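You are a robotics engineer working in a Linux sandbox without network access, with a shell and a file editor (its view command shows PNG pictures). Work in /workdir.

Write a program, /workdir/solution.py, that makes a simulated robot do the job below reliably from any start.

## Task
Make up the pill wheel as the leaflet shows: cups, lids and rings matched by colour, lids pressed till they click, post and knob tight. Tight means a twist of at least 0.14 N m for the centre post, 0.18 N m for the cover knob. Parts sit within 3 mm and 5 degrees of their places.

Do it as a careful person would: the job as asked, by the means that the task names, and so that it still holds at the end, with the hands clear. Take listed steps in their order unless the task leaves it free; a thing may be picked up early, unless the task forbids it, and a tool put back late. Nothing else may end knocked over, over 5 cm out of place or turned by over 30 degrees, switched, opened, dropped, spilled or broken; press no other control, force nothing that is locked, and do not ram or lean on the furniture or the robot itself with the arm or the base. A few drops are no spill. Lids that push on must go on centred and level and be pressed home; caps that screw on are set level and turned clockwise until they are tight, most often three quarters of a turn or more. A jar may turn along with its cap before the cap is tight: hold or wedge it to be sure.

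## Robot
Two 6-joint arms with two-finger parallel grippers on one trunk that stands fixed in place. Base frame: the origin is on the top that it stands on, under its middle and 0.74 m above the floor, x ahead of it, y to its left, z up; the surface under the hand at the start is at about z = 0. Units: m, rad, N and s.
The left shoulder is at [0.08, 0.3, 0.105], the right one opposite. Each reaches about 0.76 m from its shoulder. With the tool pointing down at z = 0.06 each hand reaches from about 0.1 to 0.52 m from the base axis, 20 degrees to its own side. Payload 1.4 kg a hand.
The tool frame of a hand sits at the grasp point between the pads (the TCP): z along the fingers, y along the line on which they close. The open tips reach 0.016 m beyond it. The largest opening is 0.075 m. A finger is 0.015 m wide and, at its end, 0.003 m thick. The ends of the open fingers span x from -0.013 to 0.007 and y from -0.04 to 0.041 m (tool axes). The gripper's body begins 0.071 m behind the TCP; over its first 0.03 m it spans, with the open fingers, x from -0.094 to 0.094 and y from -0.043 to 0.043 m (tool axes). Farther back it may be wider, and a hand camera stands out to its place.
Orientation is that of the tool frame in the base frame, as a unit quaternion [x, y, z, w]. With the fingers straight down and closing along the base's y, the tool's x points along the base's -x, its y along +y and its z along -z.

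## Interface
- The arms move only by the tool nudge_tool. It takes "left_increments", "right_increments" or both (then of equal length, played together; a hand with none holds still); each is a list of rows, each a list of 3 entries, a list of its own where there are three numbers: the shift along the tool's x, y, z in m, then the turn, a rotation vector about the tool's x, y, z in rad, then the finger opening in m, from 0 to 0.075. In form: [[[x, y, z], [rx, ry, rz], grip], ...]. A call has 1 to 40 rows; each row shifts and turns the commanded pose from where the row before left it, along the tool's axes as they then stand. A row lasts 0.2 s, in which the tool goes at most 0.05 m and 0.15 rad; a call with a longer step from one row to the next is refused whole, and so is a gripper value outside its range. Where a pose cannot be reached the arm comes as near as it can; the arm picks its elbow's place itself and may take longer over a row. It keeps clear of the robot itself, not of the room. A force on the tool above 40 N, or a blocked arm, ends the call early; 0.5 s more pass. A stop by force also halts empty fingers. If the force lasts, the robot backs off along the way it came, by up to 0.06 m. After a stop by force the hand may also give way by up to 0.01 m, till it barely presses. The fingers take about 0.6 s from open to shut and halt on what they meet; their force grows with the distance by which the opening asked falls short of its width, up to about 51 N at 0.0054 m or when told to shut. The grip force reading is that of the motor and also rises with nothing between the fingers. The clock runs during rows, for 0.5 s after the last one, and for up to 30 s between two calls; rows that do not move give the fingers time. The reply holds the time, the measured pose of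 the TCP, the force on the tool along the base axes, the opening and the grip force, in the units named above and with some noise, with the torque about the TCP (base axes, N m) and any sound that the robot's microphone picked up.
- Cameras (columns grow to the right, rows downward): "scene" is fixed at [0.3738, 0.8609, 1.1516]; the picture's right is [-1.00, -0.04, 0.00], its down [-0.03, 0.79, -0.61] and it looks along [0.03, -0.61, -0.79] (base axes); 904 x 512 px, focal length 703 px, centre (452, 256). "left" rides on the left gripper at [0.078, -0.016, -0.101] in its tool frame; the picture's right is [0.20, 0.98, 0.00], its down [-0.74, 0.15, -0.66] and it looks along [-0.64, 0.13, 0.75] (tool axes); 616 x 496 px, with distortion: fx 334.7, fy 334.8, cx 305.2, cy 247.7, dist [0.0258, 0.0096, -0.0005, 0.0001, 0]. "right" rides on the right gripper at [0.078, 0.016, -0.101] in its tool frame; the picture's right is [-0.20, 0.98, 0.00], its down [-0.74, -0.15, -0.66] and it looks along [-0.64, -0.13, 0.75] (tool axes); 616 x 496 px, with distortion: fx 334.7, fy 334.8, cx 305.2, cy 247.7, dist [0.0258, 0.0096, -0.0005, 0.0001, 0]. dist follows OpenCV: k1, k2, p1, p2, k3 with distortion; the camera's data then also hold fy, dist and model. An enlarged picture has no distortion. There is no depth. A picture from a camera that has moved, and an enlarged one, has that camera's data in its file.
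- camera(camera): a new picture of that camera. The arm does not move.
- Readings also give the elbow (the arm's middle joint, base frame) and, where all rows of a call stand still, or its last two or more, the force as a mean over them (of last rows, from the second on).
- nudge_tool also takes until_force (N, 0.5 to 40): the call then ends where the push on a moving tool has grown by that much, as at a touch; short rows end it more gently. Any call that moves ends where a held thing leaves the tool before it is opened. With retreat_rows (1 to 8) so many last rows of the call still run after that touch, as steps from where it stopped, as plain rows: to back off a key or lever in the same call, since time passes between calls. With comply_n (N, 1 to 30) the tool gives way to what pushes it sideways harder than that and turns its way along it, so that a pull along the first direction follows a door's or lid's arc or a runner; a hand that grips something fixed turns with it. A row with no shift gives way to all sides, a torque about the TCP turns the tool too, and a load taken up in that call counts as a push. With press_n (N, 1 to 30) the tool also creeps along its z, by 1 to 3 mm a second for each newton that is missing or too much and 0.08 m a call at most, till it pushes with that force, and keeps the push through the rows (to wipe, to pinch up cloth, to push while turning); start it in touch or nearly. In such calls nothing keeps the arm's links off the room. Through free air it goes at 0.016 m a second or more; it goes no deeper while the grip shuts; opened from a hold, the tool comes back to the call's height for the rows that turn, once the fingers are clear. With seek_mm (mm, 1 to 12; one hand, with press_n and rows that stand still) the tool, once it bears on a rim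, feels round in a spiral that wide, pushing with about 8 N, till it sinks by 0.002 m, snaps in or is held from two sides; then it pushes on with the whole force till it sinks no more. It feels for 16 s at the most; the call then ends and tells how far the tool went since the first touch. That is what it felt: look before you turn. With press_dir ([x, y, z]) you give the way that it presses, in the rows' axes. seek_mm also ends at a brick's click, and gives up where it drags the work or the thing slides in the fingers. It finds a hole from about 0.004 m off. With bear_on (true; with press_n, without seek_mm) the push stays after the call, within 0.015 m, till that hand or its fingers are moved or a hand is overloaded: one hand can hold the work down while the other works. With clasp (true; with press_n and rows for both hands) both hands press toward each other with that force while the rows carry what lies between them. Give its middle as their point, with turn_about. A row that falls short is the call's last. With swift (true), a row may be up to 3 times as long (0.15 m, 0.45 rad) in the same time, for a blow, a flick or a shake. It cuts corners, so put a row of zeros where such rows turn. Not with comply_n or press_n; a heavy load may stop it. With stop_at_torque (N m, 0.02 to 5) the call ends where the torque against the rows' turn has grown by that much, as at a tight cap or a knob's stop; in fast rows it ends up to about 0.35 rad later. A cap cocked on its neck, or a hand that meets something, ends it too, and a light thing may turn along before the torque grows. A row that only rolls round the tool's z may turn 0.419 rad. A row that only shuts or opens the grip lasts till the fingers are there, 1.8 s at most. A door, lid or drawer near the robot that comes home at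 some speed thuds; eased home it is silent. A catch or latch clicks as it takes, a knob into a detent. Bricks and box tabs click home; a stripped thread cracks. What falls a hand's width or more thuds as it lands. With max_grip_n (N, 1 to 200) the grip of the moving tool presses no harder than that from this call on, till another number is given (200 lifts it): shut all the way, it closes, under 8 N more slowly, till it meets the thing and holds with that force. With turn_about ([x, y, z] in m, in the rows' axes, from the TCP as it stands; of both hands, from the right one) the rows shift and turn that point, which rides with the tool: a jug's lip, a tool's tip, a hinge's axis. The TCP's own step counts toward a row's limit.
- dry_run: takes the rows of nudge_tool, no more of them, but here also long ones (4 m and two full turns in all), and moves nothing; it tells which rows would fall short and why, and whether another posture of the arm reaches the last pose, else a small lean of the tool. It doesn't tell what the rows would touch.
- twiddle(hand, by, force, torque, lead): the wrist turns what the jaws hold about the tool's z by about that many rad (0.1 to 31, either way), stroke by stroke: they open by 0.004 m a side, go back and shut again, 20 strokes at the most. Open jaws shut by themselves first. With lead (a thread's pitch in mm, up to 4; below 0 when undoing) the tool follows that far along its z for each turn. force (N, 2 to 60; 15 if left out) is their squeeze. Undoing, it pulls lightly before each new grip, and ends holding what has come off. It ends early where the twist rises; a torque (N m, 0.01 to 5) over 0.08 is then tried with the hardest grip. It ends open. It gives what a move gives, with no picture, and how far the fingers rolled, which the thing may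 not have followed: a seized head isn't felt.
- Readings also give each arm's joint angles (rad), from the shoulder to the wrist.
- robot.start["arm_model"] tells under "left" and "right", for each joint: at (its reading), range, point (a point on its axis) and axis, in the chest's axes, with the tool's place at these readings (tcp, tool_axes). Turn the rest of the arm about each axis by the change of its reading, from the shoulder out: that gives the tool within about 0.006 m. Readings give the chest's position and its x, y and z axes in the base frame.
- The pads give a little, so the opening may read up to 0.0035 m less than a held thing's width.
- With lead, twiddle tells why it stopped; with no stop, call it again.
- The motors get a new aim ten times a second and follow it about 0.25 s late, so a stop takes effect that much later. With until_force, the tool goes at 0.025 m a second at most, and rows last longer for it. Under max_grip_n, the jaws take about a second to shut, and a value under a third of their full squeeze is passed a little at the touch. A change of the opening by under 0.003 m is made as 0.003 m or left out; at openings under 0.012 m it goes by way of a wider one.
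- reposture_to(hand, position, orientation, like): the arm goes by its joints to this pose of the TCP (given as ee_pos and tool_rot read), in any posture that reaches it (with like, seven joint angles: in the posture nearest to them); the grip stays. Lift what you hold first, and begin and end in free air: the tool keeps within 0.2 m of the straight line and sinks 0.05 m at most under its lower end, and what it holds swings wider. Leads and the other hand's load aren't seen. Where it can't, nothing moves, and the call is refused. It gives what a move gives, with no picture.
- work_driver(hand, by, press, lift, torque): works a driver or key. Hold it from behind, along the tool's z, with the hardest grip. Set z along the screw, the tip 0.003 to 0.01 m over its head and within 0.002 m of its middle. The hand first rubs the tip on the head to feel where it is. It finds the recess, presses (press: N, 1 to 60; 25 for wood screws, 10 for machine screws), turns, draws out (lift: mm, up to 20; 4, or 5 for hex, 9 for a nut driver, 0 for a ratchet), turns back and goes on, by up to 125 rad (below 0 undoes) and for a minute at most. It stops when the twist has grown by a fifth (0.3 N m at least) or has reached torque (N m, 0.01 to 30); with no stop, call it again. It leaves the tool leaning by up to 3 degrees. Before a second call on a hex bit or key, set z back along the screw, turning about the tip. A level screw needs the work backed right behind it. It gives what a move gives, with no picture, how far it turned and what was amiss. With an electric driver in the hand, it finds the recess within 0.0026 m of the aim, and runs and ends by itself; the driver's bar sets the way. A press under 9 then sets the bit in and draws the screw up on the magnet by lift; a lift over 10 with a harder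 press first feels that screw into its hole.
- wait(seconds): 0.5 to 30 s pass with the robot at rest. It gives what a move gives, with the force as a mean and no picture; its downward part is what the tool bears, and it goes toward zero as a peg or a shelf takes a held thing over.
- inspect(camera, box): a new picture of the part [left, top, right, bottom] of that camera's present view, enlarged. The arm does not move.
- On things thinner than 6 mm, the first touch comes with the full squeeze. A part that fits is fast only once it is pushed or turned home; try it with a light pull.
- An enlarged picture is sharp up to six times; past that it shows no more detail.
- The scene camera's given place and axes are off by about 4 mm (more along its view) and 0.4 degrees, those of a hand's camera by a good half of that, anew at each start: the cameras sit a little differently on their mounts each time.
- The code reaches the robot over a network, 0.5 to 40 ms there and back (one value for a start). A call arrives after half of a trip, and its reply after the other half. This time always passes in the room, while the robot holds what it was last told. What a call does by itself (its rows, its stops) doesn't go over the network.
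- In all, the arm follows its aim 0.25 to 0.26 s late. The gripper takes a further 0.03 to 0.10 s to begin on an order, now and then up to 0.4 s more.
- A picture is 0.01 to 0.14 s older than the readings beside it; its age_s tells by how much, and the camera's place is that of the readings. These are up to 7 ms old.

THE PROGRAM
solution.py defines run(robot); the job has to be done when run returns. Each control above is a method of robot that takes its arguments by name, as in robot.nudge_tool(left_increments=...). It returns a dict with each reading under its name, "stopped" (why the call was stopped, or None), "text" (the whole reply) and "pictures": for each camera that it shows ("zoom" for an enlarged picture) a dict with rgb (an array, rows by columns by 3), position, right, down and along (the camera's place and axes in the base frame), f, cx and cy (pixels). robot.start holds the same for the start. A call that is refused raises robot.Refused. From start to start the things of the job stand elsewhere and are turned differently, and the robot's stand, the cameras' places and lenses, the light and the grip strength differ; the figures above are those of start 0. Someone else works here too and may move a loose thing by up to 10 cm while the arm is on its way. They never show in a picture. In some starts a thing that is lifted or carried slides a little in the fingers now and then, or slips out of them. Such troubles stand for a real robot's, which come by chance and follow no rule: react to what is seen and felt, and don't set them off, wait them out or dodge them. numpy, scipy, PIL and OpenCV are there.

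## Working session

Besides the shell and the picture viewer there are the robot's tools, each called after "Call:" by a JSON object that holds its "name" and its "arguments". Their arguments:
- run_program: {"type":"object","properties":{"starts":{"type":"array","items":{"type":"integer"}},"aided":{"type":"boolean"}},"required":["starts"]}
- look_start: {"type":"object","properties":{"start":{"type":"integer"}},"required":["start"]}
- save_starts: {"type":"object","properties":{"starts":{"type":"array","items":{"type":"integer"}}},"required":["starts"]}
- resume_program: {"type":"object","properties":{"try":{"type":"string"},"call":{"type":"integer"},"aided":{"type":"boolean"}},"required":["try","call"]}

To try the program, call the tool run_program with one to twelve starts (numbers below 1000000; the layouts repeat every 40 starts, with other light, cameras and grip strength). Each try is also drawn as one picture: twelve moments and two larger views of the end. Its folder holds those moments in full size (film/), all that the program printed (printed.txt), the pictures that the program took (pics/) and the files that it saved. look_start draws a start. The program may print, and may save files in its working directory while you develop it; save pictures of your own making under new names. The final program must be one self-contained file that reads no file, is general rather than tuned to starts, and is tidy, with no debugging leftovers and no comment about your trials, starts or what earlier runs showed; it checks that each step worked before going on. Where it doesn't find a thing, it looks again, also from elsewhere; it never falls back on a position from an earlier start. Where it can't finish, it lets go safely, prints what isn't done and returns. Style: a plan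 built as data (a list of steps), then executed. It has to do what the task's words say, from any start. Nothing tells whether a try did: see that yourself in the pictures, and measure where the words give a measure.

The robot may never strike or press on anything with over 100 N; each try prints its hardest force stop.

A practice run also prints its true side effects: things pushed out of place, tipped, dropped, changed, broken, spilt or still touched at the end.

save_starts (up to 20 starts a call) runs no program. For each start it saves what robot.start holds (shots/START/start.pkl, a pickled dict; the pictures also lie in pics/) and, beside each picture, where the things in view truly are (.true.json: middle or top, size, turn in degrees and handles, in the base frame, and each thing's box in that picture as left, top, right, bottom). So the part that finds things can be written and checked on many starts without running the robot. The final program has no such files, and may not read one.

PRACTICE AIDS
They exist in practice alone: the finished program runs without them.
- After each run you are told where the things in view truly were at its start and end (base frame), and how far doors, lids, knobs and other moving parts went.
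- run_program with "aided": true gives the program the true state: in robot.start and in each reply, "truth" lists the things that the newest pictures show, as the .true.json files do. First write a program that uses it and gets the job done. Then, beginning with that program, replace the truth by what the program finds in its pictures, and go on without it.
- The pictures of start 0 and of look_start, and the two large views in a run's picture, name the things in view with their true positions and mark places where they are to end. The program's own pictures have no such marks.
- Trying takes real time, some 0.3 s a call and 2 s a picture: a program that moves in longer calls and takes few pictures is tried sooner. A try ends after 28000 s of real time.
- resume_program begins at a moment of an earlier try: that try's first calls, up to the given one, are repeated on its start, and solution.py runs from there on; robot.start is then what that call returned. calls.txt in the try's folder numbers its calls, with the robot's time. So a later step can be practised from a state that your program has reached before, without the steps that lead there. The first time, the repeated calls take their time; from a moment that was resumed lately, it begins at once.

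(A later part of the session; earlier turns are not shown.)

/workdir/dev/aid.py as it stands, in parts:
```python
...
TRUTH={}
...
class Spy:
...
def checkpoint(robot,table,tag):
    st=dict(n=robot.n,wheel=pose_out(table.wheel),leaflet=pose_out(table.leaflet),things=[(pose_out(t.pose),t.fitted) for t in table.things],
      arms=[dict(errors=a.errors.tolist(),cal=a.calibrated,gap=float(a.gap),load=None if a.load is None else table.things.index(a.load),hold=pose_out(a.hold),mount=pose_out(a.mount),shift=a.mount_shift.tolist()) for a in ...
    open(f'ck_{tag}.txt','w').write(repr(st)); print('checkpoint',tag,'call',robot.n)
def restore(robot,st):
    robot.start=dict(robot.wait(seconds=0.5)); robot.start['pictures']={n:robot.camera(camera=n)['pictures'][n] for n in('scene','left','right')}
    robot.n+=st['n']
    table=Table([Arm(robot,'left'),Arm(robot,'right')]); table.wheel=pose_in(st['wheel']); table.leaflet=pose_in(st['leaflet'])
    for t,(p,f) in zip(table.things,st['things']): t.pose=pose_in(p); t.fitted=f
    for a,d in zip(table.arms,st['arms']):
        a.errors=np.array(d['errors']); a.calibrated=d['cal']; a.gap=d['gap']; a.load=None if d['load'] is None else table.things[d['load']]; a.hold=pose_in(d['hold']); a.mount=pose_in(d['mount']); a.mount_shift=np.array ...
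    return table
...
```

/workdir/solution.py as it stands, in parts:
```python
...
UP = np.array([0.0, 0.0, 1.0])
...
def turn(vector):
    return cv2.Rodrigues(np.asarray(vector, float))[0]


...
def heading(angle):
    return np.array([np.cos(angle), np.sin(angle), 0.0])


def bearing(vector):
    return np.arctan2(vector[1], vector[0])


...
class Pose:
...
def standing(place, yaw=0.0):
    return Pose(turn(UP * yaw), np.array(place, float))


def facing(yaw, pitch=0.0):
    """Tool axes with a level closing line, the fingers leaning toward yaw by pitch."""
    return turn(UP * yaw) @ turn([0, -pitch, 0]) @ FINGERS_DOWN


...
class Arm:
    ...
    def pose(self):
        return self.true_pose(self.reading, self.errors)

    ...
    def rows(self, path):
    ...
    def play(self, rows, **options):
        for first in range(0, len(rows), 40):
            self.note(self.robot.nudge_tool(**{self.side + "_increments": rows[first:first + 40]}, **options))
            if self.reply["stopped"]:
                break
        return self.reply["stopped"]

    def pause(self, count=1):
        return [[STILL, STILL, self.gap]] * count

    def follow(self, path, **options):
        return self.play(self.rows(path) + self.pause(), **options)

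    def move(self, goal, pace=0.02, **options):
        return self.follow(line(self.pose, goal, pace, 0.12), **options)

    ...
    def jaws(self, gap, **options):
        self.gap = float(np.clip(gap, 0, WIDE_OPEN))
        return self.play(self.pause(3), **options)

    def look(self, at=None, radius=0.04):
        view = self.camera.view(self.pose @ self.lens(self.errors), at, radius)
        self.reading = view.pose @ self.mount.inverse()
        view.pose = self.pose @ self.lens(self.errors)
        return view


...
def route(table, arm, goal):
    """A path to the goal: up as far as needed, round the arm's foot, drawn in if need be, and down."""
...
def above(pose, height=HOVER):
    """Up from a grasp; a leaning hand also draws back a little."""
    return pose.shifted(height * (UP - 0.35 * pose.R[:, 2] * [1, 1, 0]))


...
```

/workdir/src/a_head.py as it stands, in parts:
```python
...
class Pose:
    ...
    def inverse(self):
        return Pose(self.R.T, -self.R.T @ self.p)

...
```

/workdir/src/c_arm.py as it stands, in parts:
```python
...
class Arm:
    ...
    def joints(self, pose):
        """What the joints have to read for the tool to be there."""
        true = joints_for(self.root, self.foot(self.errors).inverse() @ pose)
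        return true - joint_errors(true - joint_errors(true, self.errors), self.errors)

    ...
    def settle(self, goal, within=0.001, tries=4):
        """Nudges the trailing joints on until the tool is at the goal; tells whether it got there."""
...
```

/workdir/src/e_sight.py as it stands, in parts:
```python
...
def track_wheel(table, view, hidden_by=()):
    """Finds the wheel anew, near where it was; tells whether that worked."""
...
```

View /workdir/view/a.png

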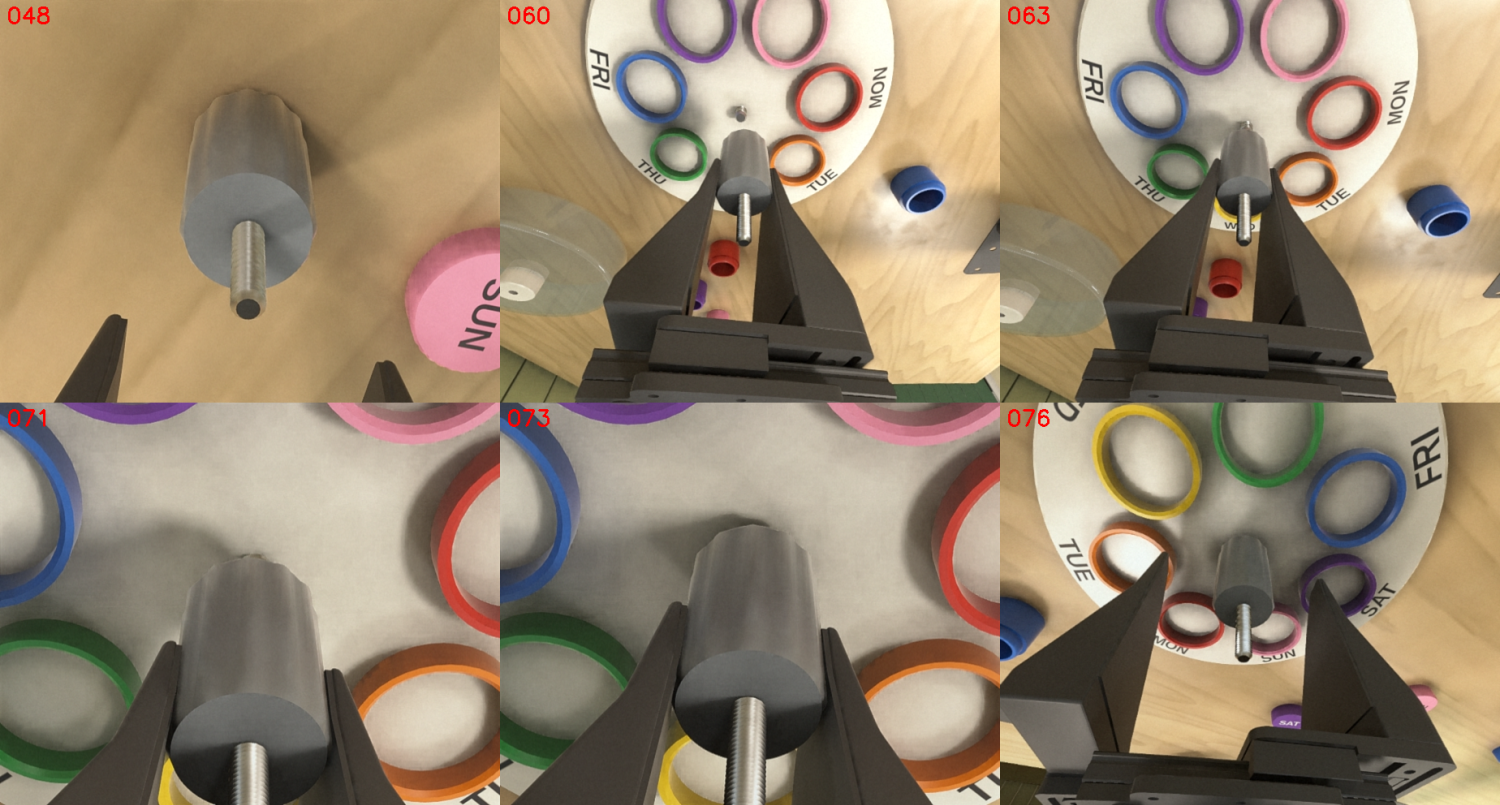

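```bash
cd /workdir; sed -n '58,63p' runs/010_start28/calls.txt; cat > dev/e7.py <<'EOF'
def run(robot):
    robot=Spy(robot); table=restore(robot,CK); left,right=table.arms; th=table.post
    def twist(by,steps,**k):
        P=left.pose; c=table.wheel.p; c=np.array([c[0],c[1],0]); 
        path=[Pose(turn(UP*-by*i/steps)@P.R,c+turn(UP*-by*i/steps)@(P.p-c)) for i in range(1,steps+1)]
        left.play(left.rows(path)+left.pause(2),**k)
    left.jaws(0,max_grip_n=30)
    for i in range(15):
        twist(0.25,3,press_n=5); r=left.reply
        left.look(); t=TRUTH['centre post']; b=TRUTH['pill wheel base']
        print(i,'p',left.pose.p*1000,'yaw %.1f'%np.degrees(bearing(-left.pose.R[:,0])),'F',r['left_contact_force'],'T',r['left_ft_torque'],'| post',t['centre'],t['yaw'],t['tilt'],'base',b['centre'],b['yaw'],r['stopped'],[l for l in r['text'].split('\n') if not l.startswith(('left','right','chest','time_s'))])
    print(r['text'])
    left.jaws(0.05); left.load=None; th.pose=standing(table.wheel.p+UP*0.018); left.move(above(left.pose,0.07))
    R=facing(bearing(table.wheel.p-left.root),0.8); left.follow(route(table,left,Pose(R,table.wheel.p+UP*0.075-0.06*heading(bearing(table.wheel.p-left.root)))))
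    left.look(table.wheel.p+UP*0.04,0.05)
EOF
cat > dev/res.sh <<'EOF'
#!/bin/bash
# usage: res.sh checkpoint-file dev-file...
cd /workdir; ck=$1; shift; (cat src/*.py dev/aid.py; echo "CK=$(cat $ck)"; cat "$@") > solution.py; python -m py_compile solution.py
EOF
chmod +x dev/res.sh; dev/res.sh runs/010_start28/ck_on.txt dev/e7.py
```

```text
58 81.3 s nudge_tool
59 81.3 s inspect
60 83.8 s nudge_tool
61 83.8 s inspect
62 144.4 s twiddle
63 144.4 s camera
```

Call:
{"name": "resume_program", "arguments": {"try": "010_start28", "call": 61, "aided": true}}

```text
start 28: the program ran to its end; ended at 117 s after 39 calls; force stops 0; side effects: none; picture: runs/011_start28/film.png
truly, at the start (base frame, m): pill wheel base middle [0.334, 0.147, 0.013], turned -88.0 degrees; red pill cup middle [0.378, 0.312, 0.014], turned -95.0 degrees; orange pill cup middle [0.298, 0.359, 0.014], turned -29.0 degrees; yellow pill cup middle [0.329, 0.439, 0.014], turned -161.0 degrees; green pill cup middle [0.254, 0.597, 0.014], turned -166.0 degrees; blue pill cup middle [0.193, 0.238, 0.014], turned -172.0 degrees; purple pill cup middle [0.433, 0.381, 0.014], turned -87.0 degrees; pink pill cup middle [0.418, 0.468, 0.014], turned 128.0 degrees; clear cover middle [0.571, 0.278, 0.029], turned 166.0 degrees; red cup lid middle [0.361, -0.186, 0.006], turned -77.0 degrees; orange cup lid middle [0.406, -0.116, 0.006], turned 7.0 degrees; yellow cup lid middle [0.282, -0.012, 0.006], turned -110.0 degrees; green cup lid middle [0.404, -0.326, 0.006], turned -55.0 degrees; purple cup lid middle [0.203, -0.008, 0.006], turned -63.0 degrees; pink cup lid middle [0.299, -0.081, 0.006], turned -71.0 degrees; centre post middle [0.483, -0.053, 0.034], turned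 18.0 degrees
truly, at the end (base frame, m): pill wheel base middle [0.334, 0.146, 0.013], turned -89.0 degrees; red pill cup middle [0.378, 0.312, 0.014], turned -95.0 degrees; yellow pill cup middle [0.329, 0.439, 0.014], turned -161.0 degrees; green pill cup middle [0.254, 0.597, 0.014], turned -166.0 degrees; blue pill cup middle [0.193, 0.238, 0.014], turned -172.0 degrees; purple pill cup middle [0.433, 0.381, 0.014], turned -87.0 degrees; pink pill cup middle [0.418, 0.468, 0.014], turned 128.0 degrees; clear cover middle [0.571, 0.278, 0.029], turned 166.0 degrees; red cup lid middle [0.361, -0.186, 0.006], turned -77.0 degrees; orange cup lid middle [0.406, -0.116, 0.006], turned 7.0 degrees; yellow cup lid middle [0.282, -0.012, 0.006], turned -110.0 degrees; green cup lid middle [0.404, -0.326, 0.006], turned -55.0 degrees; blue cup lid middle [0.301, -0.28, 0.006], turned -35.0 degrees; purple cup lid middle [0.203, -0.008, 0.006], turned -63.0 degrees; pink cup lid middle [0.299, -0.081, 0.006], turned -71.0 degrees; centre post middle [0.334, 0.146, 0.052], turned -86.0 degrees
.146, 0.053] 57.0 0 base [0.334, 0.146, 0.013] -89.0 None []
5 p [335.27 145.19  50.83] yaw -14.3 F [-2.6, 1.4, 8.5] T [0.09, -0.15, 0.02] | post [0.334, 0.146, 0.053] 42.0 0 base [0.334, 0.146, 0.013] -89.0 None []
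6 p [335.4  144.89  50.74] yaw -28.6 F [-1.1, 0.6, 9.1] T [0.08, -0.24, 0.02] | post [0.334, 0.146, 0.053] 28.0 0 base [0.334, 0.146, 0.013] -89.0 None []
7 p [335.14 144.99  50.75] yaw -42.6 F [-0.8, 0.8, 7.4] T [0.07, -0.26, 0.05] | post [0.334, 0.146, 0.053] 14.0 0 base [0.334, 0.146, 0.013] -89.0 None []
8 p [335.23 144.47  50.42] yaw -57.2 F [1.2, 0.0, 7.0] T [-0.09, -0.04, 0.07] | post [0.334, 0.146, 0.053] -1.0 0 base [0.334, 0.146, 0.013] -89.0 None []
9 p [335.48 145.48  50.26] yaw -71.5 F [4.4, -3.3, 9.4] T [0.09, -0.06, 0.15] | post [0.334, 0.146, 0.053] -15.0 0 base [0.334, 0.146, 0.013] -89.0 None []
10 p [334.89 144.81  50.22] yaw -85.9 F [1.0, -1.2, 8.3] T [-0.01, -0.37, 0.02] | post [0.334, 0.146, 0.053] -29.0 0 base [0.334, 0.146, 0.013] -89.0 None []
11 p [334.37 144.54  50.03] yaw -100.0 F [1.5, -1.7, 7.4] T [-0.1, 0.06, 0.09] | post [0.334, 0.146, 0.053] -43.0 0 base [0.334, 0.146, 0.013] -89.0 None []
12 p [334.22 144.27  49.83] yaw -114.3 F [2.3, -1.2, 9.2] T [-0.08, 0.0, 0.06] | post [0.334, 0.146, 0.053] -58.0 0 base [0.334, 0.146, 0.013] -89.0 None []
13 p [333.7  144.4   49.75] yaw -128.7 F [0.7, -0.2, 8.0] T [-0.08, 0.16, 0.07] | post [0.334, 0.146, 0.052] -72.0 0 base [0.334, 0.146, 0.013] -89.0 None []
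14 p [333.63 144.48  49.51] yaw -142.8 F [0.8, 0.1, 7.8] T [-0.09, 0.2, 0.11] | post [0.334, 0.146, 0.052] -86.0 0 base [0.334, 0.146, 0.013] -89.0 None []
time_s: 109.0
left_ee_pos: [0.3326, 0.1473, 0.0516]
left_tool_rot: [0.946, 0.323, -0.023, -0.006]
left_contact_force: [0.8, 0.1, 7.8]
left_mean force: [1.84, -2.01, 7.67]
left_ft_torque: [-0.09, 0.2, 0.11]
left_opening: 0.0246
left_grip_force: 31.1
left_joint angles: [0.63, 0.171, 0.0, 1.929, 1.079, 1.541, -1.855]
left_elbow: [0.1132, 0.262, 0.365]
right_ee_pos: [0.1578, -0.4233, 0.1494]
right_tool_rot: [0.435, 0.901, -0.001, 0.002]
right_contact_force: [1.3, -1.2, 0.8]
right_mean force: [1.12, -0.95, 0.69]
right_ft_torque: [-0.04, 0.02, 0.03]
right_opening: 0.075
right_grip_force: 0.0
right_joint angles: [-0.901, -0.271, 0.0, 1.96, 1.445, 1.571, -0.002]
right_elbow: [0.029, -0.2599, 0.359]
left joints allow a turn about the tool's z of: [0.175, -4.189]
chest position: [-0.0001, -0.0002, 0.105]
chest axes: [[1.0, 0.0, 0.0001], [0.0, 1.0, 0.0], [-0.0001, 0.0, 1.0]]
```

```bash
cd /workdir; cat > dev/e7.py <<'EOF'
def run(robot):
    robot=Spy(robot); table=restore(robot,CK); left,right=table.arms; th=table.post
    c=left.pose.p.copy(); c[:2]=table.wheel.p[:2]; off=left.pose.inverse()@c
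    def twist(by,steps,**k):
        P=left.pose; yaw=bearing(-P.R[:,0]); c=np.array([*table.wheel.p[:2],P.p[2]])
        path=[Pose(facing(yaw-by*i/steps),c-facing(yaw-by*i/steps)@off) for i in range(1,steps+1)]
        left.play(left.rows(path)+left.pause(2),**k)
    done=False
    for stroke in range(9):
        left.jaws(0,max_grip_n=30)
        for i in range(4):
            twist(0.9,8,press_n=5,stop_at_torque=0.2); r=left.reply
            left.look(); t=TRUTH['centre post']; b=TRUTH['pill wheel base']
            print(stroke,i,'p',left.pose.p*1000,'yaw %.0f'%np.degrees(bearing(-left.pose.R[:,0])),'Fz',r['left_contact_force'][2],'Tz',r['left_ft_torque'][2],'| post',t['foot_top_z'][0],t['yaw'],'base',b['centre'][:2],b['yaw'],(r['stopped'] or '')[:60],[l for l in r['text'].split('\n') if not l.startswith(('left','right','chest','time_s','stopped'))])
            if r['stopped']: done=True; break
        if done: break
        z=left.pose.p[2]; left.play(left.pause(3),press_n=1); left.jaws(0.036); 
        P=left.pose; left.settle(Pose(P.R,np.array([*P.p[:2],z])),0.001)
        twist(left.joints(left.pose)[5]-1.8,28); P=left.pose; yaw=bearing(-P.R[:,0]); left.settle(Pose(facing(yaw),np.array([*table.wheel.p[:2],z])-facing(yaw)@off),0.001)
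        track_wheel(table,left.look())
    print(r['stopped']); checkpoint(robot,table,'stop')
    for i in range(10):
        twist(0.05,2,press_n=8); r=left.reply
        left.look(); t=TRUTH['centre post']; b=TRUTH['pill wheel base']
        print('p',left.pose.p*1000,'yaw %.1f'%np.degrees(bearing(-left.pose.R[:,0])),'Fz',r['left_contact_force'][2],'Tz',r['left_ft_torque'][2],'| post',t['foot_top_z'][0],t['yaw'],'base',b['centre'][:2],b['yaw'],(r['stopped'] or '')[:60],[l for l in r['text'].split('\n') if not l.startswith(('left','right','chest','time_s','stopped'))])
EOF
dev/res.sh runs/010_start28/ck_on.txt dev/e7.py
```

```text
(no output)
```

Call:
{"name": "resume_program", "arguments": {"try": "010_start28", "call": 61, "aided": true}}

```text
start 28: the program ran to its end; ended at 296 s after 141 calls; force stops 0; side effects: pills post is still touched; picture: runs/012_start28/film.png
truly, at the start (base frame, m): pill wheel base middle [0.334, 0.147, 0.013], turned -88.0 degrees; red pill cup middle [0.378, 0.312, 0.014], turned -95.0 degrees; orange pill cup middle [0.298, 0.359, 0.014], turned -29.0 degrees; yellow pill cup middle [0.329, 0.439, 0.014], turned -161.0 degrees; green pill cup middle [0.254, 0.597, 0.014], turned -166.0 degrees; blue pill cup middle [0.193, 0.238, 0.014], turned -172.0 degrees; purple pill cup middle [0.433, 0.381, 0.014], turned -87.0 degrees; pink pill cup middle [0.418, 0.468, 0.014], turned 128.0 degrees; clear cover middle [0.571, 0.278, 0.029], turned 166.0 degrees; red cup lid middle [0.361, -0.186, 0.006], turned -77.0 degrees; orange cup lid middle [0.406, -0.116, 0.006], turned 7.0 degrees; yellow cup lid middle [0.282, -0.012, 0.006], turned -110.0 degrees; green cup lid middle [0.404, -0.326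, 0.006], turned -55.0 degrees; purple cup lid middle [0.203, -0.008, 0.006], turned -63.0 degrees; pink cup lid middle [0.299, -0.081, 0.006], turned -71.0 degrees; centre post middle [0.483, -0.053, 0.034], turned 18.0 degrees
truly, at the end (base frame, m): pill wheel base middle [0.334, 0.146, 0.013], turned -88.0 degrees; red pill cup middle [0.378, 0.312, 0.014], turned -95.0 degrees; orange pill cup middle [0.298, 0.359, 0.014], turned -29.0 degrees; yellow pill cup middle [0.329, 0.439, 0.014], turned -161.0 degrees; green pill cup middle [0.254, 0.597, 0.014], turned -166.0 degrees; blue pill cup middle [0.193, 0.238, 0.014], turned -172.0 degrees; purple pill cup middle [0.433, 0.381, 0.014], turned -87.0 degrees; pink pill cup middle [0.418, 0.468, 0.014], turned 128.0 degrees; clear cover middle [0.571, 0.278, 0.029], turned 166.0 degrees; red cup lid middle [0.361, -0.186, 0.006], turned -77.0 degrees; orange cup lid middle [0.406, -0.116, 0.006], turned 7.0 degrees; yellow cup lid middle [0.282, -0.012, 0.006], turned -110.0 degrees; green cup lid middle [0.404, -0.326, 0.006], turned -55.0 degrees; blue cup lid middle [0.301, -0.28, 0.006], turned -35.0 degrees; purple cup lid middle [0.203, -0.008, 0.006], turned -63.0 degrees; pink cup lid middle [0.299, -0.081, 0.006], turned -71.0 degrees
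 []
4 0 p [334.28 145.69  39.28] yaw 14 Fz 9.8 Tz 0.07 | post 0.016 -26.0 base [0.334, 0.146] -89.0  []
4 1 p [334.38 145.35  39.2 ] yaw -37 Fz 9.0 Tz 0.08 | post 0.016 -77.0 base [0.334, 0.146] -89.0  []
4 2 p [335.05 146.23  38.91] yaw -89 Fz 9.6 Tz 0.06 | post 0.016 -129.0 base [0.334, 0.146] -89.0  []
4 3 p [335.61 146.53  38.17] yaw -141 Fz 9.2 Tz -0.02 | post 0.016 179.0 base [0.334, 0.146] -89.0  []
5 0 p [334.49 145.83  37.35] yaw 16 Fz 8.4 Tz 0.07 | post 0.015 128.0 base [0.334, 0.146] -89.0  []
5 1 p [334.4  145.3   37.06] yaw -36 Fz 8.8 Tz 0.01 | post 0.015 76.0 base [0.334, 0.146] -89.0  []
5 2 p [334.94 145.69  36.5 ] yaw -87 Fz 8.0 Tz 0.02 | post 0.015 25.0 base [0.334, 0.146] -89.0  []
5 3 p [335.14 145.97  35.62] yaw -139 Fz 9.0 Tz 0.09 | post 0.015 -28.0 base [0.334, 0.146] -89.0  []
6 0 p [334.58 145.39  34.9 ] yaw 14 Fz 9.7 Tz 0.11 | post 0.015 -79.0 base [0.334, 0.146] -89.0  []
6 1 p [334.53 144.67  34.61] yaw -38 Fz 9.1 Tz 0.03 | post 0.015 -131.0 base [0.334, 0.146] -89.0  []
6 2 p [334.27 144.78  34.27] yaw -89 Fz 8.7 Tz 0.08 | post 0.014 177.0 base [0.334, 0.146] -89.0  []
6 3 p [334.38 145.37  33.11] yaw -140 Fz 7.5 Tz 0.22 | post 0.014 130.0 base [0.334, 0.146] -89.0  []
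7 0 p [334.08 145.65  33.55] yaw 51 Fz 1.3 Tz -0.09 | post 0.014 129.0 base [0.334, 0.146] -88.0 stopped in row 4 (left hand): the torque grew by the amount  []
stopped in row 4 (left hand): the torque grew by the amount asked; the commanded pose is now the measured one
checkpoint stop call 182
p [333.97 145.47  32.71] yaw 50.2 Fz 8.3 Tz 0.25 | post 0.014 128.0 base [0.334, 0.146] -88.0  []
p [334.07 145.54  32.32] yaw 48.1 Fz 9.8 Tz 0.3 | post 0.014 128.0 base [0.334, 0.146] -88.0  []
p [333.97 145.35  32.1 ] yaw 45.1 Fz 10.1 Tz 0.35 | post 0.014 128.0 base [0.334, 0.146] -88.0  []
p [334.02 145.39  31.45] yaw 41.3 Fz 11.1 Tz 0.27 | post 0.014 128.0 base [0.334, 0.146] -88.0  []
p [333.99 145.47  30.95] yaw 38.6 Fz 10.3 Tz 0.22 | post 0.014 128.0 base [0.334, 0.146] -88.0  []
p [334.04 145.48  30.37] yaw 35.1 Fz 11.3 Tz 0.16 | post 0.014 128.0 base [0.334, 0.146] -88.0  []
p [334.33 145.67  29.76] yaw 31.8 Fz 11.6 Tz 0.08 | post 0.014 128.0 base [0.334, 0.146] -88.0  []
p [334.42 145.66  29.47] yaw 29.3 Fz 11.7 Tz 0.19 | post 0.014 128.0 base [0.334, 0.146] -88.0  []
p [334.38 145.6   29.12] yaw 26.6 Fz 12.7 Tz 0.16 | post 0.014 128.0 base [0.334, 0.146] -88.0  []
p [334.85 146.06  28.95] yaw 24.4 Fz 10.6 Tz 0.23 | post 0.014 128.0 base [0.334, 0.146] -88.0  []
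```

```bash
cd /workdir && ls -la . src dev && wc -l src/* && cat src/a_head.py src/b_view.py
```

```text
.:
total 92
drwxr-xr-x 10 agent agent  4096 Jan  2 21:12 .
drwxr-xr-x 22 root  root   4096 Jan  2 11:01 ..
drwxr-xr-x  2 agent agent  4096 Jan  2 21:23 __pycache__
drwxr-xr-x  2 agent agent  4096 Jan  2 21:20 dev
drwxr-xr-x  2 agent agent  4096 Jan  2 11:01 pics
drwxr-xr-x 19 agent agent  4096 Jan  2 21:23 runs
drwxr-xr-x 42 agent agent  4096 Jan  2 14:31 shots
-rw-r--r--  1 agent agent 50805 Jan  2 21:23 solution.py
drwxr-xr-x  2 agent agent  4096 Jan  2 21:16 src
drwxr-xr-x  3 agent agent  4096 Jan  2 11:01 start0
drwxr-xr-x  2 agent agent  4096 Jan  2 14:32 view

dev:
total 928
drwxr-xr-x  2 agent agent   4096 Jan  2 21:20 .
drwxr-xr-x 10 agent agent   4096 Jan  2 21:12 ..
-rw-r--r--  1 agent agent   3229 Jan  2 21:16 aid.py
-rwxr-xr-x  1 agent agent    127 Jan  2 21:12 build.sh
-rw-r--r--  1 agent agent   2876 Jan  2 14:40 cal1.py
-rw-r--r--  1 agent agent   1867 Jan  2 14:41 cal2.py
-rw-r--r--  1 agent agent   3809 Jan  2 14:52 cal3.py
-rw-r--r--  1 agent agent   7776 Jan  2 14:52 cal3_16_left.pkl
-rw-r--r--  1 agent agent   5659 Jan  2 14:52 cal3_16_right.pkl
-rw-r--r--  1 agent agent   7059 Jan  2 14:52 cal3_28_left.pkl
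-rw-r--r--  1 agent agent   5323 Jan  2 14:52 cal3_28_right.pkl
-rw-r--r--  1 agent agent   4894 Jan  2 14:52 cal3_5_left.pkl
-rw-r--r--  1 agent agent   5456 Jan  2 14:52 cal3_5_right.pkl
-rw-r--r--  1 agent agent   7433 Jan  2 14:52 cal3_62_left.pkl
-rw-r--r--  1 agent agent   4589 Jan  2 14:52 cal3_62_right.pkl
-rw-r--r--  1 agent agent 177967 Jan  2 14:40 cal_16.pkl
-rw-r--r--  1 agent agent 183299 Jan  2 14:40 cal_45.pkl
-rw-r--r--  1 agent agent 178497 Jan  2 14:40 cal_5.pkl
-rw-r--r--  1 agent agent   1782 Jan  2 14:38 col.py
-rw-r--r--  1 agent agent    856 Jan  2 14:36 e1.py
-rw-r--r--  1 agent agent   1778 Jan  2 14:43 e2.py
-rw-r--r--  1 agent agent   2698 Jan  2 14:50 e3.py
-rw-r--r--  1 agent agent   1497 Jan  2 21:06 e4.py
-rw-r--r--  1 agent agent   1392 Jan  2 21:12 e5.py
-rw-r--r--  1 agent agent   3161 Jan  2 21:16 e6.py
-rw-r--r--  1 agent agent   2019 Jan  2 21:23 e7.py
-rw-r--r--  1 agent agent   1949 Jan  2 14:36 explib.py
-rw-r--r--  1 agent agent   2217 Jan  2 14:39 geo1.py
-rw-r--r--  1 agent agent   1241 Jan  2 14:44 hand1.py
-rw-r--r--  1 agent agent   1282 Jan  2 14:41 kin0.py
-rw-r--r--  1 agent agent   1503 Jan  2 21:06 kin1.py
-rw-r--r--  1 agent agent   1130 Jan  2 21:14 off.py
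-rw-r--r--  1 agent agent 209578 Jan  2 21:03 prof.pkl
-rw-r--r--  1 agent agent   2566 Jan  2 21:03 prof.py
-rw-r--r--  1 agent agent   1980 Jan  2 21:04 prof2.py
-rwxr-xr-x  1 agent agent    189 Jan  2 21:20 res.sh
-rw-r--r--  1 agent agent    597 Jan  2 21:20 sh.py
-rw-r--r--  1 agent agent   1478 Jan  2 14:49 t1.py
-rw-r--r--  1 agent agent    437 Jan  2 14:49 t_fit.py
-rw-r--r--  1 agent agent   1330 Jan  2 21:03 tips.py
-rw-r--r--  1 agent agent   1825 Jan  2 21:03 tips2.py
-rw-r--r--  1 agent agent    517 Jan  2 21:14 v1.py
-rw-r--r--  1 agent agent   2251 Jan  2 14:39 vis0.py

src:
total 56
drwxr-xr-x  2 agent agent  4096 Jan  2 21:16 .
drwxr-xr-x 10 agent agent  4096 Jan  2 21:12 ..
-rw-r--r--  1 agent agent  3264 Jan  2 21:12 a_head.py
-rw-r--r--  1 agent agent 11286 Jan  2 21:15 b_view.py
-rw-r--r--  1 agent agent  7712 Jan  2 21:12 c_arm.py
-rw-r--r--  1 agent agent  9770 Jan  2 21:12 d_table.py
-rw-r--r--  1 agent agent  6655 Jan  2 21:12 e_sight.py
-rw-r--r--  1 agent agent  3334 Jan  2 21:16 f_hands.py
  106 src/a_head.py
  206 src/b_view.py
  171 src/c_arm.py
  201 src/d_table.py
  136 src/e_sight.py
   82 src/f_hands.py
  902 total
"""Makes up the pill wheel: post, cups, lids, cover and knob, in the leaflet's order.

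The left hand assembles with its fingers upright. Things beyond that reach are
first fetched to a free spot, by the right hand or by the leaning left hand.
Every grasp and every fit is lined up and checked with the hand's own camera.
"""
import itertools
from dataclasses import dataclass
from functools import cached_property, lru_cache

import cv2
import numpy as np
from scipy.optimize import least_squares
from scipy.spatial import ConvexHull
from scipy.spatial.transform import Rotation

# The kit. Outlines are solids of revolution: (radius, height) of each rim, in metres.
COLOURS = ("red", "orange", "yellow", "green", "blue", "purple", "pink")  # clockwise
DECK = 0.012
RING_CIRCLE = 0.058
DISC = ((0.1, 0.0), (0.1, 0.0105), (0.0985, DECK))
RING = ((0.021, DECK), (0.021, DECK + 0.009))
STUD_TOP = 0.025
POST_BODY, POST_TOP = 0.043, 0.068
COVER_RADIUS, COVER_ROOF = 0.085, 0.042
SEAT_HEIGHTS = {"post": DECK, "cup": DECK, "lid": DECK + 0.021, "cover": DECK, "knob": DECK + 0.057}
SHAPES = {
    "cup": ((0.015, 0.0), (0.01735, 0.002), (0.0174, 0.0215), (0.0156, 0.0265), (0.0152, 0.028)),
    "lid": ((0.0178, 0.0), (0.0176, 0.0103), (0.0167, 0.0113)),
    "knob": ((0.0143, 0.0), (0.0143, 0.016), (0.012, 0.018)),
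    "post": ((0.013, 0.0), (0.013, POST_BODY)),
    "cover": ((0.016, COVER_ROOF), (0.016, 0.057)),
}
HUES = {  # first hue, last hue, least and greatest saturation
    "red": (-6, 16, 0.52, 1.0), "orange": (16, 34, 0.62, 1.0), "yellow": (37, 62, 0.6, 1.0),
    "green": (85, 148, 0.25, 1.0), "teal": (150, 192, 0.25, 1.0), "blue": (198, 245, 0.25, 1.0),
    "purple": (250, 308, 0.22, 1.0), "pink": (312, 370, 0.13, 0.56),
}

UP = np.array([0.0, 0.0, 1.0])
FINGERS_DOWN = np.diag([-1.0, 1.0, -1.0])


class Trouble(Exception):
    """A step did not come out as it should."""


def turn(vector):
    return cv2.Rodrigues(np.asarray(vector, float))[0]


def turn_vector(matrix):
    return Rotation.from_matrix(matrix).as_rotvec()


def heading(angle):
    return np.array([np.cos(angle), np.sin(angle), 0.0])


def bearing(vector):
    return np.arctan2(vector[1], vector[0])


def wrap(angle):
    return (angle + np.pi) % (2 * np.pi) - np.pi


def span(a, b):
    """Distance between two places, seen from above."""
    return float(np.hypot(a[0] - b[0], a[1] - b[1]))


@dataclass
class Pose:
    R: np.ndarray
    p: np.ndarray

    def __matmul__(self, other):
        if isinstance(other, Pose):
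            return Pose(self.R @ other.R, self.R @ other.p + self.p)
        return np.asarray(other, float) @ self.R.T + self.p

    def inverse(self):
        return Pose(self.R.T, -self.R.T @ self.p)

    def shifted(self, by):
        return Pose(self.R, self.p + by)

    @property
    def tilt(self):
        return float(np.arccos(np.clip(self.R[2, 2], -1, 1)))


def standing(place, yaw=0.0):
    return Pose(turn(UP * yaw), np.array(place, float))


def facing(yaw, pitch=0.0):
    """Tool axes with a level closing line, the fingers leaning toward yaw by pitch."""
    return turn(UP * yaw) @ turn([0, -pitch, 0]) @ FINGERS_DOWN


def ring_place(colour):
    return RING_CIRCLE * heading(-2 * np.pi * COLOURS.index(colour) / len(COLOURS))


# ---------------------------------------------------------------- pictures

class View:
    """A picture without distortion, and the pose of the camera that took it."""

    def __init__(self, picture):
        self.focal = np.array([picture["f"], picture.get("fy", picture["f"])], float)
        self.centre = np.array([picture["cx"], picture["cy"]], float)
        self.K = np.array([[self.focal[0], 0, self.centre[0]], [0, self.focal[1], self.centre[1]], [0, 0, 1]])
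        rgb = np.ascontiguousarray(picture["rgb"])
        if "dist" in picture:
            rgb = cv2.undistort(rgb, self.K, np.array(picture["dist"], float))
        axes = np.array([picture["right"], picture["down"], picture["along"]], float).T
        self.pose = Pose(Rotation.from_matrix(axes).as_matrix(), np.array(picture["position"], float))
        self.size = np.array(rgb.shape[1::-1])
        self.rgb = rgb.astype(np.float32) / 255
        self.light = self.rgb ** 2.2
        self.tone = cv2.transform(np.log(self.rgb + 0.08), np.array([[1, -1, 0], [0, -1, 1], [0.13, 0.13, 0.13]]))
        smooth = cv2.GaussianBlur(self.rgb, (0, 0), 0.8)
        self.hue, self.sat, self.val = cv2.split(cv2.cvtColor(smooth, cv2.COLOR_RGB2HSV))
        wood = (self.hue > 26) & (self.hue < 47) & (self.sat > 0.24) & (self.sat < 0.6) & (self.val > 0.35)
        enough = wood.mean() > 0.03
        self.wood_val = float(np.percentile(self.val[wood], 60)) if enough else float(np.median(self.val))
        self.wood_sat = float(np.median(self.sat[wood])) if enough else 0.38
        self.masks = {"wood": wood.astype(np.float32)}

    def project(self, points):
        local = (np.asarray(points, float) - self.pose.p) @ self.pose.R
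        return local[..., :2] / np.maximum(local[..., 2:], 1e-3) * self.focal + self.centre

    def cast(self, pixels, height):
        """Where the rays through these pixels meet a level plane."""
        flat = (np.asarray(pixels, float) - self.centre) / self.focal
        rays = np.concatenate([flat, np.ones_like(flat[..., :1])], -1) @ self.pose.R.T
        return self.pose.p + rays * (height - self.pose.p[2]) / np.minimum(rays[..., 2:], -1e-3)

    def scale(self, point):
        """Pixels to a metre at that point."""
        return self.focal[0] / max((point - self.pose.p) @ self.pose.R[:, 2], 1e-3)

    def shows(self, point, margin=0.0):
        """Whether the point, with this many metres round it, is inside the picture."""
        pixel, rim = self.project(point), margin * self.scale(point)
        return bool((pixel > rim).all() and (pixel < self.size - rim).all())

    def mask(self, paint):
        """How well each pixel agrees with a paint, from 0 to 1."""
        if paint not in self.masks:
            value = self.val / self.wood_val
            if paint in HUES:
                first, last, least, most = HUES[paint]
                found = ((self.hue - first) % 360 < last - first) & (self.sat > least) & (self.sat <= most) & (value > 0.14)
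            elif paint == "grey":
                found = np.clip((0.85 - self.sat / self.wood_sat) / 0.3, 0, 1) * (value > 0.3) * (value < 1.0)
            elif paint == "white":
                found = np.clip((value * (1 - self.sat) / (1 - self.wood_sat) - 1.05) / 0.4, 0, 1)
            else:
                found = (value < 0.48) & (self.sat < 0.4)
            self.masks[paint] = found.astype(np.float32)
        return self.masks[paint]


class Camera:
    def __init__(self, robot, name):
        self.robot, self.name = robot, name
        first = View(robot.start["pictures"][name])
        self.given, self.focal, self.centre, self.size = first.pose, first.focal, first.centre, first.size

    def view(self, pose, at=None, radius=0.04):
        """A new picture; enlarged round a point, if one is named, as seen from the camera's pose."""
        if at is None:
            return View(self.robot.camera(camera=self.name)["pictures"][self.name])
        local = pose.inverse() @ at
        depth = max(local[2], 0.03)
        half = self.size * np.clip(radius * self.focal[0] * np.linalg.norm(local) / depth ** 2 / self.size[1], 1 / 12, 0.5)
        middle = np.clip(local[:2] / depth * self.focal + self.centre, half, self.size - half)
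        box = np.concatenate([middle - half, middle + half]).round().tolist()
        return View(self.robot.inspect(camera=self.name, box=box)["pictures"]["zoom"])


def sample(image, pixels):
    grid = np.asarray(pixels, np.float32)
    rows = grid.reshape(-1, grid.shape[-2], 2)
    return cv2.remap(image, rows, None, cv2.INTER_LINEAR).reshape(grid.shape[:-1] + image.shape[2:])


def rims(shape, place=(0.0, 0.0, 0.0), count=60):
    angles = np.linspace(0, 2 * np.pi, count, endpoint=False)
    circle = np.stack([np.cos(angles), np.sin(angles), 0 * angles], 1)
    return np.concatenate([circle * radius + UP * height for radius, height in shape]) + place


def silhouette(view, pose, points):
    pixels = view.project(pose @ points).astype(np.float32)
    order = cv2.convexHull(pixels, returnPoints=False)[:, 0]
    return points[order], pixels[order]


def outline(view, pose, points, count=64):
    """Evenly spaced points on a convex solid's outline, their pixels and outward normals."""
    corners, pixels = silhouette(view, pose, points)
    sides = np.roll(pixels, -1, 0) - pixels
    lengths = np.linalg.norm(sides, axis=1) + 1e-9
    ends = np.cumsum(lengths)
    along = (np.arange(count) + 0.5) * ends[-1] / count
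    side = np.searchsorted(ends, along)
    part = (1 - (ends[side] - along) / lengths[side])[:, None]
    spots = corners[side] * (1 - part) + np.roll(corners, -1, 0)[side] * part
    seen = view.project(pose @ spots)
    normals = sides[side][:, ::-1] * [1, -1] / lengths[side][:, None]
    normals *= np.sign(((seen - pixels.mean(0)) * normals).sum(1))[:, None]
    return spots, seen, normals


def paint_tone(view, paint, pixels):
    """The colour that a paint has within this outline, or None if it isn't there."""
    left, top = np.clip(pixels.min(0), 0, view.size).astype(int)
    right, bottom = np.clip(pixels.max(0) + 1, 0, view.size).astype(int)
    inside = np.zeros((bottom - top, right - left), np.uint8)
    if inside.size:
        cv2.fillConvexPoly(inside, (pixels - [left, top]).astype(np.int32), 1)
    tones = view.tone[top:bottom, left:right][inside * view.mask(paint)[top:bottom, left:right] > 0.5]
    return np.median(tones, axis=0) if len(tones) > 10 else None


def edge_offsets(view, paint, pixels, normals, reach):
    """How far along each normal the paint ends; nan where it doesn't, or where a finger hides it."""
    tone = paint_tone(view, paint, pixels)
    if tone is None:
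        return np.full(len(pixels), np.nan)
    steps = np.arange(-reach - 5, reach + 5.1, 0.5)
    line = pixels[:, None] + normals[:, None] * steps[:, None]
    unlike = np.square(sample(view.tone, line) - tone).sum(2)
    total = np.cumsum(1 - np.minimum(unlike / max(np.percentile(unlike[:, -4:].mean(1), 45), 0.01), 1), 1)
    fall = (2 * total[:, 7:-7] - total[:, :-14] - total[:, 14:]) / 7
    near = 1 - 0.4 * (steps[7:-7] / (reach + 2)) ** 2
    best = np.argmax(fall * near, 1)
    rough = steps[7:-7][best] + 0.25
    change = np.square(np.diff(sample(view.light, line), axis=1)).sum(2) + 1e-12
    middles = steps[:-1] + 0.25
    for width in (2.0, 1.5):
        weight = change * np.exp(-0.5 * ((middles - rough[:, None]) / width) ** 2)
        rough = (weight * middles).sum(1) / weight.sum(1)
    beyond = pixels + normals * (rough[:, None] + 4)
    good = ((beyond > 6) & (beyond < view.size - 6)).all(1) & (fall[np.arange(len(best)), best] > 0.2)
    return np.where(good & (sample(view.mask("dark"), beyond) < 0.5), rough, np.nan)


def fit(view, solids, guess, slack, sway, hidden_by=()):
    """Pulls the outlines of painted solids onto the picture's edges.

    slack (m) and sway (rad) say how far off the guess may be; hidden_by lists pixel
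    polygons where no edge is to be taken. Returns the pose and the share of the
    outline that lies on an edge.
    """
    middle = np.mean([points.mean(0) for _, points in solids], 0)
    pose, share = guess, 0.0
    widest = max(3.0, min(40.0, np.max(slack) * view.scale(guess @ middle)))
    looseness = np.concatenate([np.broadcast_to(slack, 3), np.broadcast_to(sway, 3)])
    for reach in (widest, 0.6 * widest + 1, 0.25 * widest + 2, 3.0, 2.5):
        shapes = [(paint, silhouette(view, pose, points)[1]) for paint, points in solids]
        found, count = [], 0
        for index, (paint, points) in enumerate(solids):
            spots, pixels, normals = outline(view, pose, points)
            covers = [s for i, (p, s) in enumerate(shapes) if p == paint and i != index] + list(hidden_by)
            free = np.array([all(cv2.pointPolygonTest(c, tuple(map(float, u)), True) < -3 for c in covers) for u in pixels])
            offsets = edge_offsets(view, paint, pixels, normals, reach)
            good = free & np.isfinite(offsets)
            count += free.sum()
            found.append((spots[good], (pixels + normals * offsets[:, None])[good], normals[good]))
        spots, edges, normals = (np.concatenate(column) for column in zip(*found))
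        if len(spots) < 12:
            return guess, 0.0
        for _ in range(4):
            world, pivot = pose @ spots, pose @ middle
            miss = ((view.project(world) - edges) * normals).sum(1)
            pull = np.stack([((view.project(world + 1e-5 * axis) - edges) * normals).sum(1) - miss for axis in np.eye(3)], 1) / 1e-5
            slopes = np.hstack([pull, np.cross(world - pivot, pull)])
            weights = 1 / (1 + (miss / (0.3 * reach)) ** 2) / max(4.0, 0.1 * reach ** 2)
            moved = np.concatenate([pivot - guess @ middle, turn_vector(pose.R @ guess.R.T)])
            normal = slopes.T @ (slopes * weights[:, None]) + np.diag(looseness ** -2.0)
            step = -np.linalg.solve(normal, slopes.T @ (weights * miss) + moved * looseness ** -2.0)
            R = turn(step[3:]) @ pose.R
            pose = Pose(R, pivot + step[:3] - R @ middle)
        share = float(np.sum(np.abs(miss) < 1.0 + 0.00025 * view.scale(pivot))) / max(count, 1)
    return pose, share


def match(view, paint, points, guess, slack):
    """Slides a solid's silhouette over the picture; returns the pose where it agrees best, and how well."""
    middle = guess @ points.mean(0)
    at = view.project(middle)
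    shape = silhouette(view, guess, points)[1] - at
    shrink = min(1.0, 14 / np.abs(shape).max())
    body = np.zeros((45, 45), np.uint8)
    cv2.fillConvexPoly(body, np.round(shape * shrink + 22).astype(np.int32), 1)
    band = cv2.dilate(body, np.ones((9, 9), np.uint8)) - body
    kernel = (body / body.sum() - 0.7 * band / band.sum()).astype(np.float32)
    small = cv2.resize(view.mask(paint), None, fx=shrink, fy=shrink, interpolation=cv2.INTER_AREA)
    score = cv2.filter2D(small, -1, kernel, borderType=cv2.BORDER_CONSTANT)
    pixels = (np.stack(np.indices(score.shape)[::-1], -1) + 0.5) / shrink - 0.5
    score[np.linalg.norm(pixels - at, axis=2) > slack * view.scale(middle) + 1 / shrink] = -1
    best = np.unravel_index(np.argmax(score), score.shape)
    return guess.shifted(view.cast(pixels[best], middle[2]) - middle), float(score[best])
```

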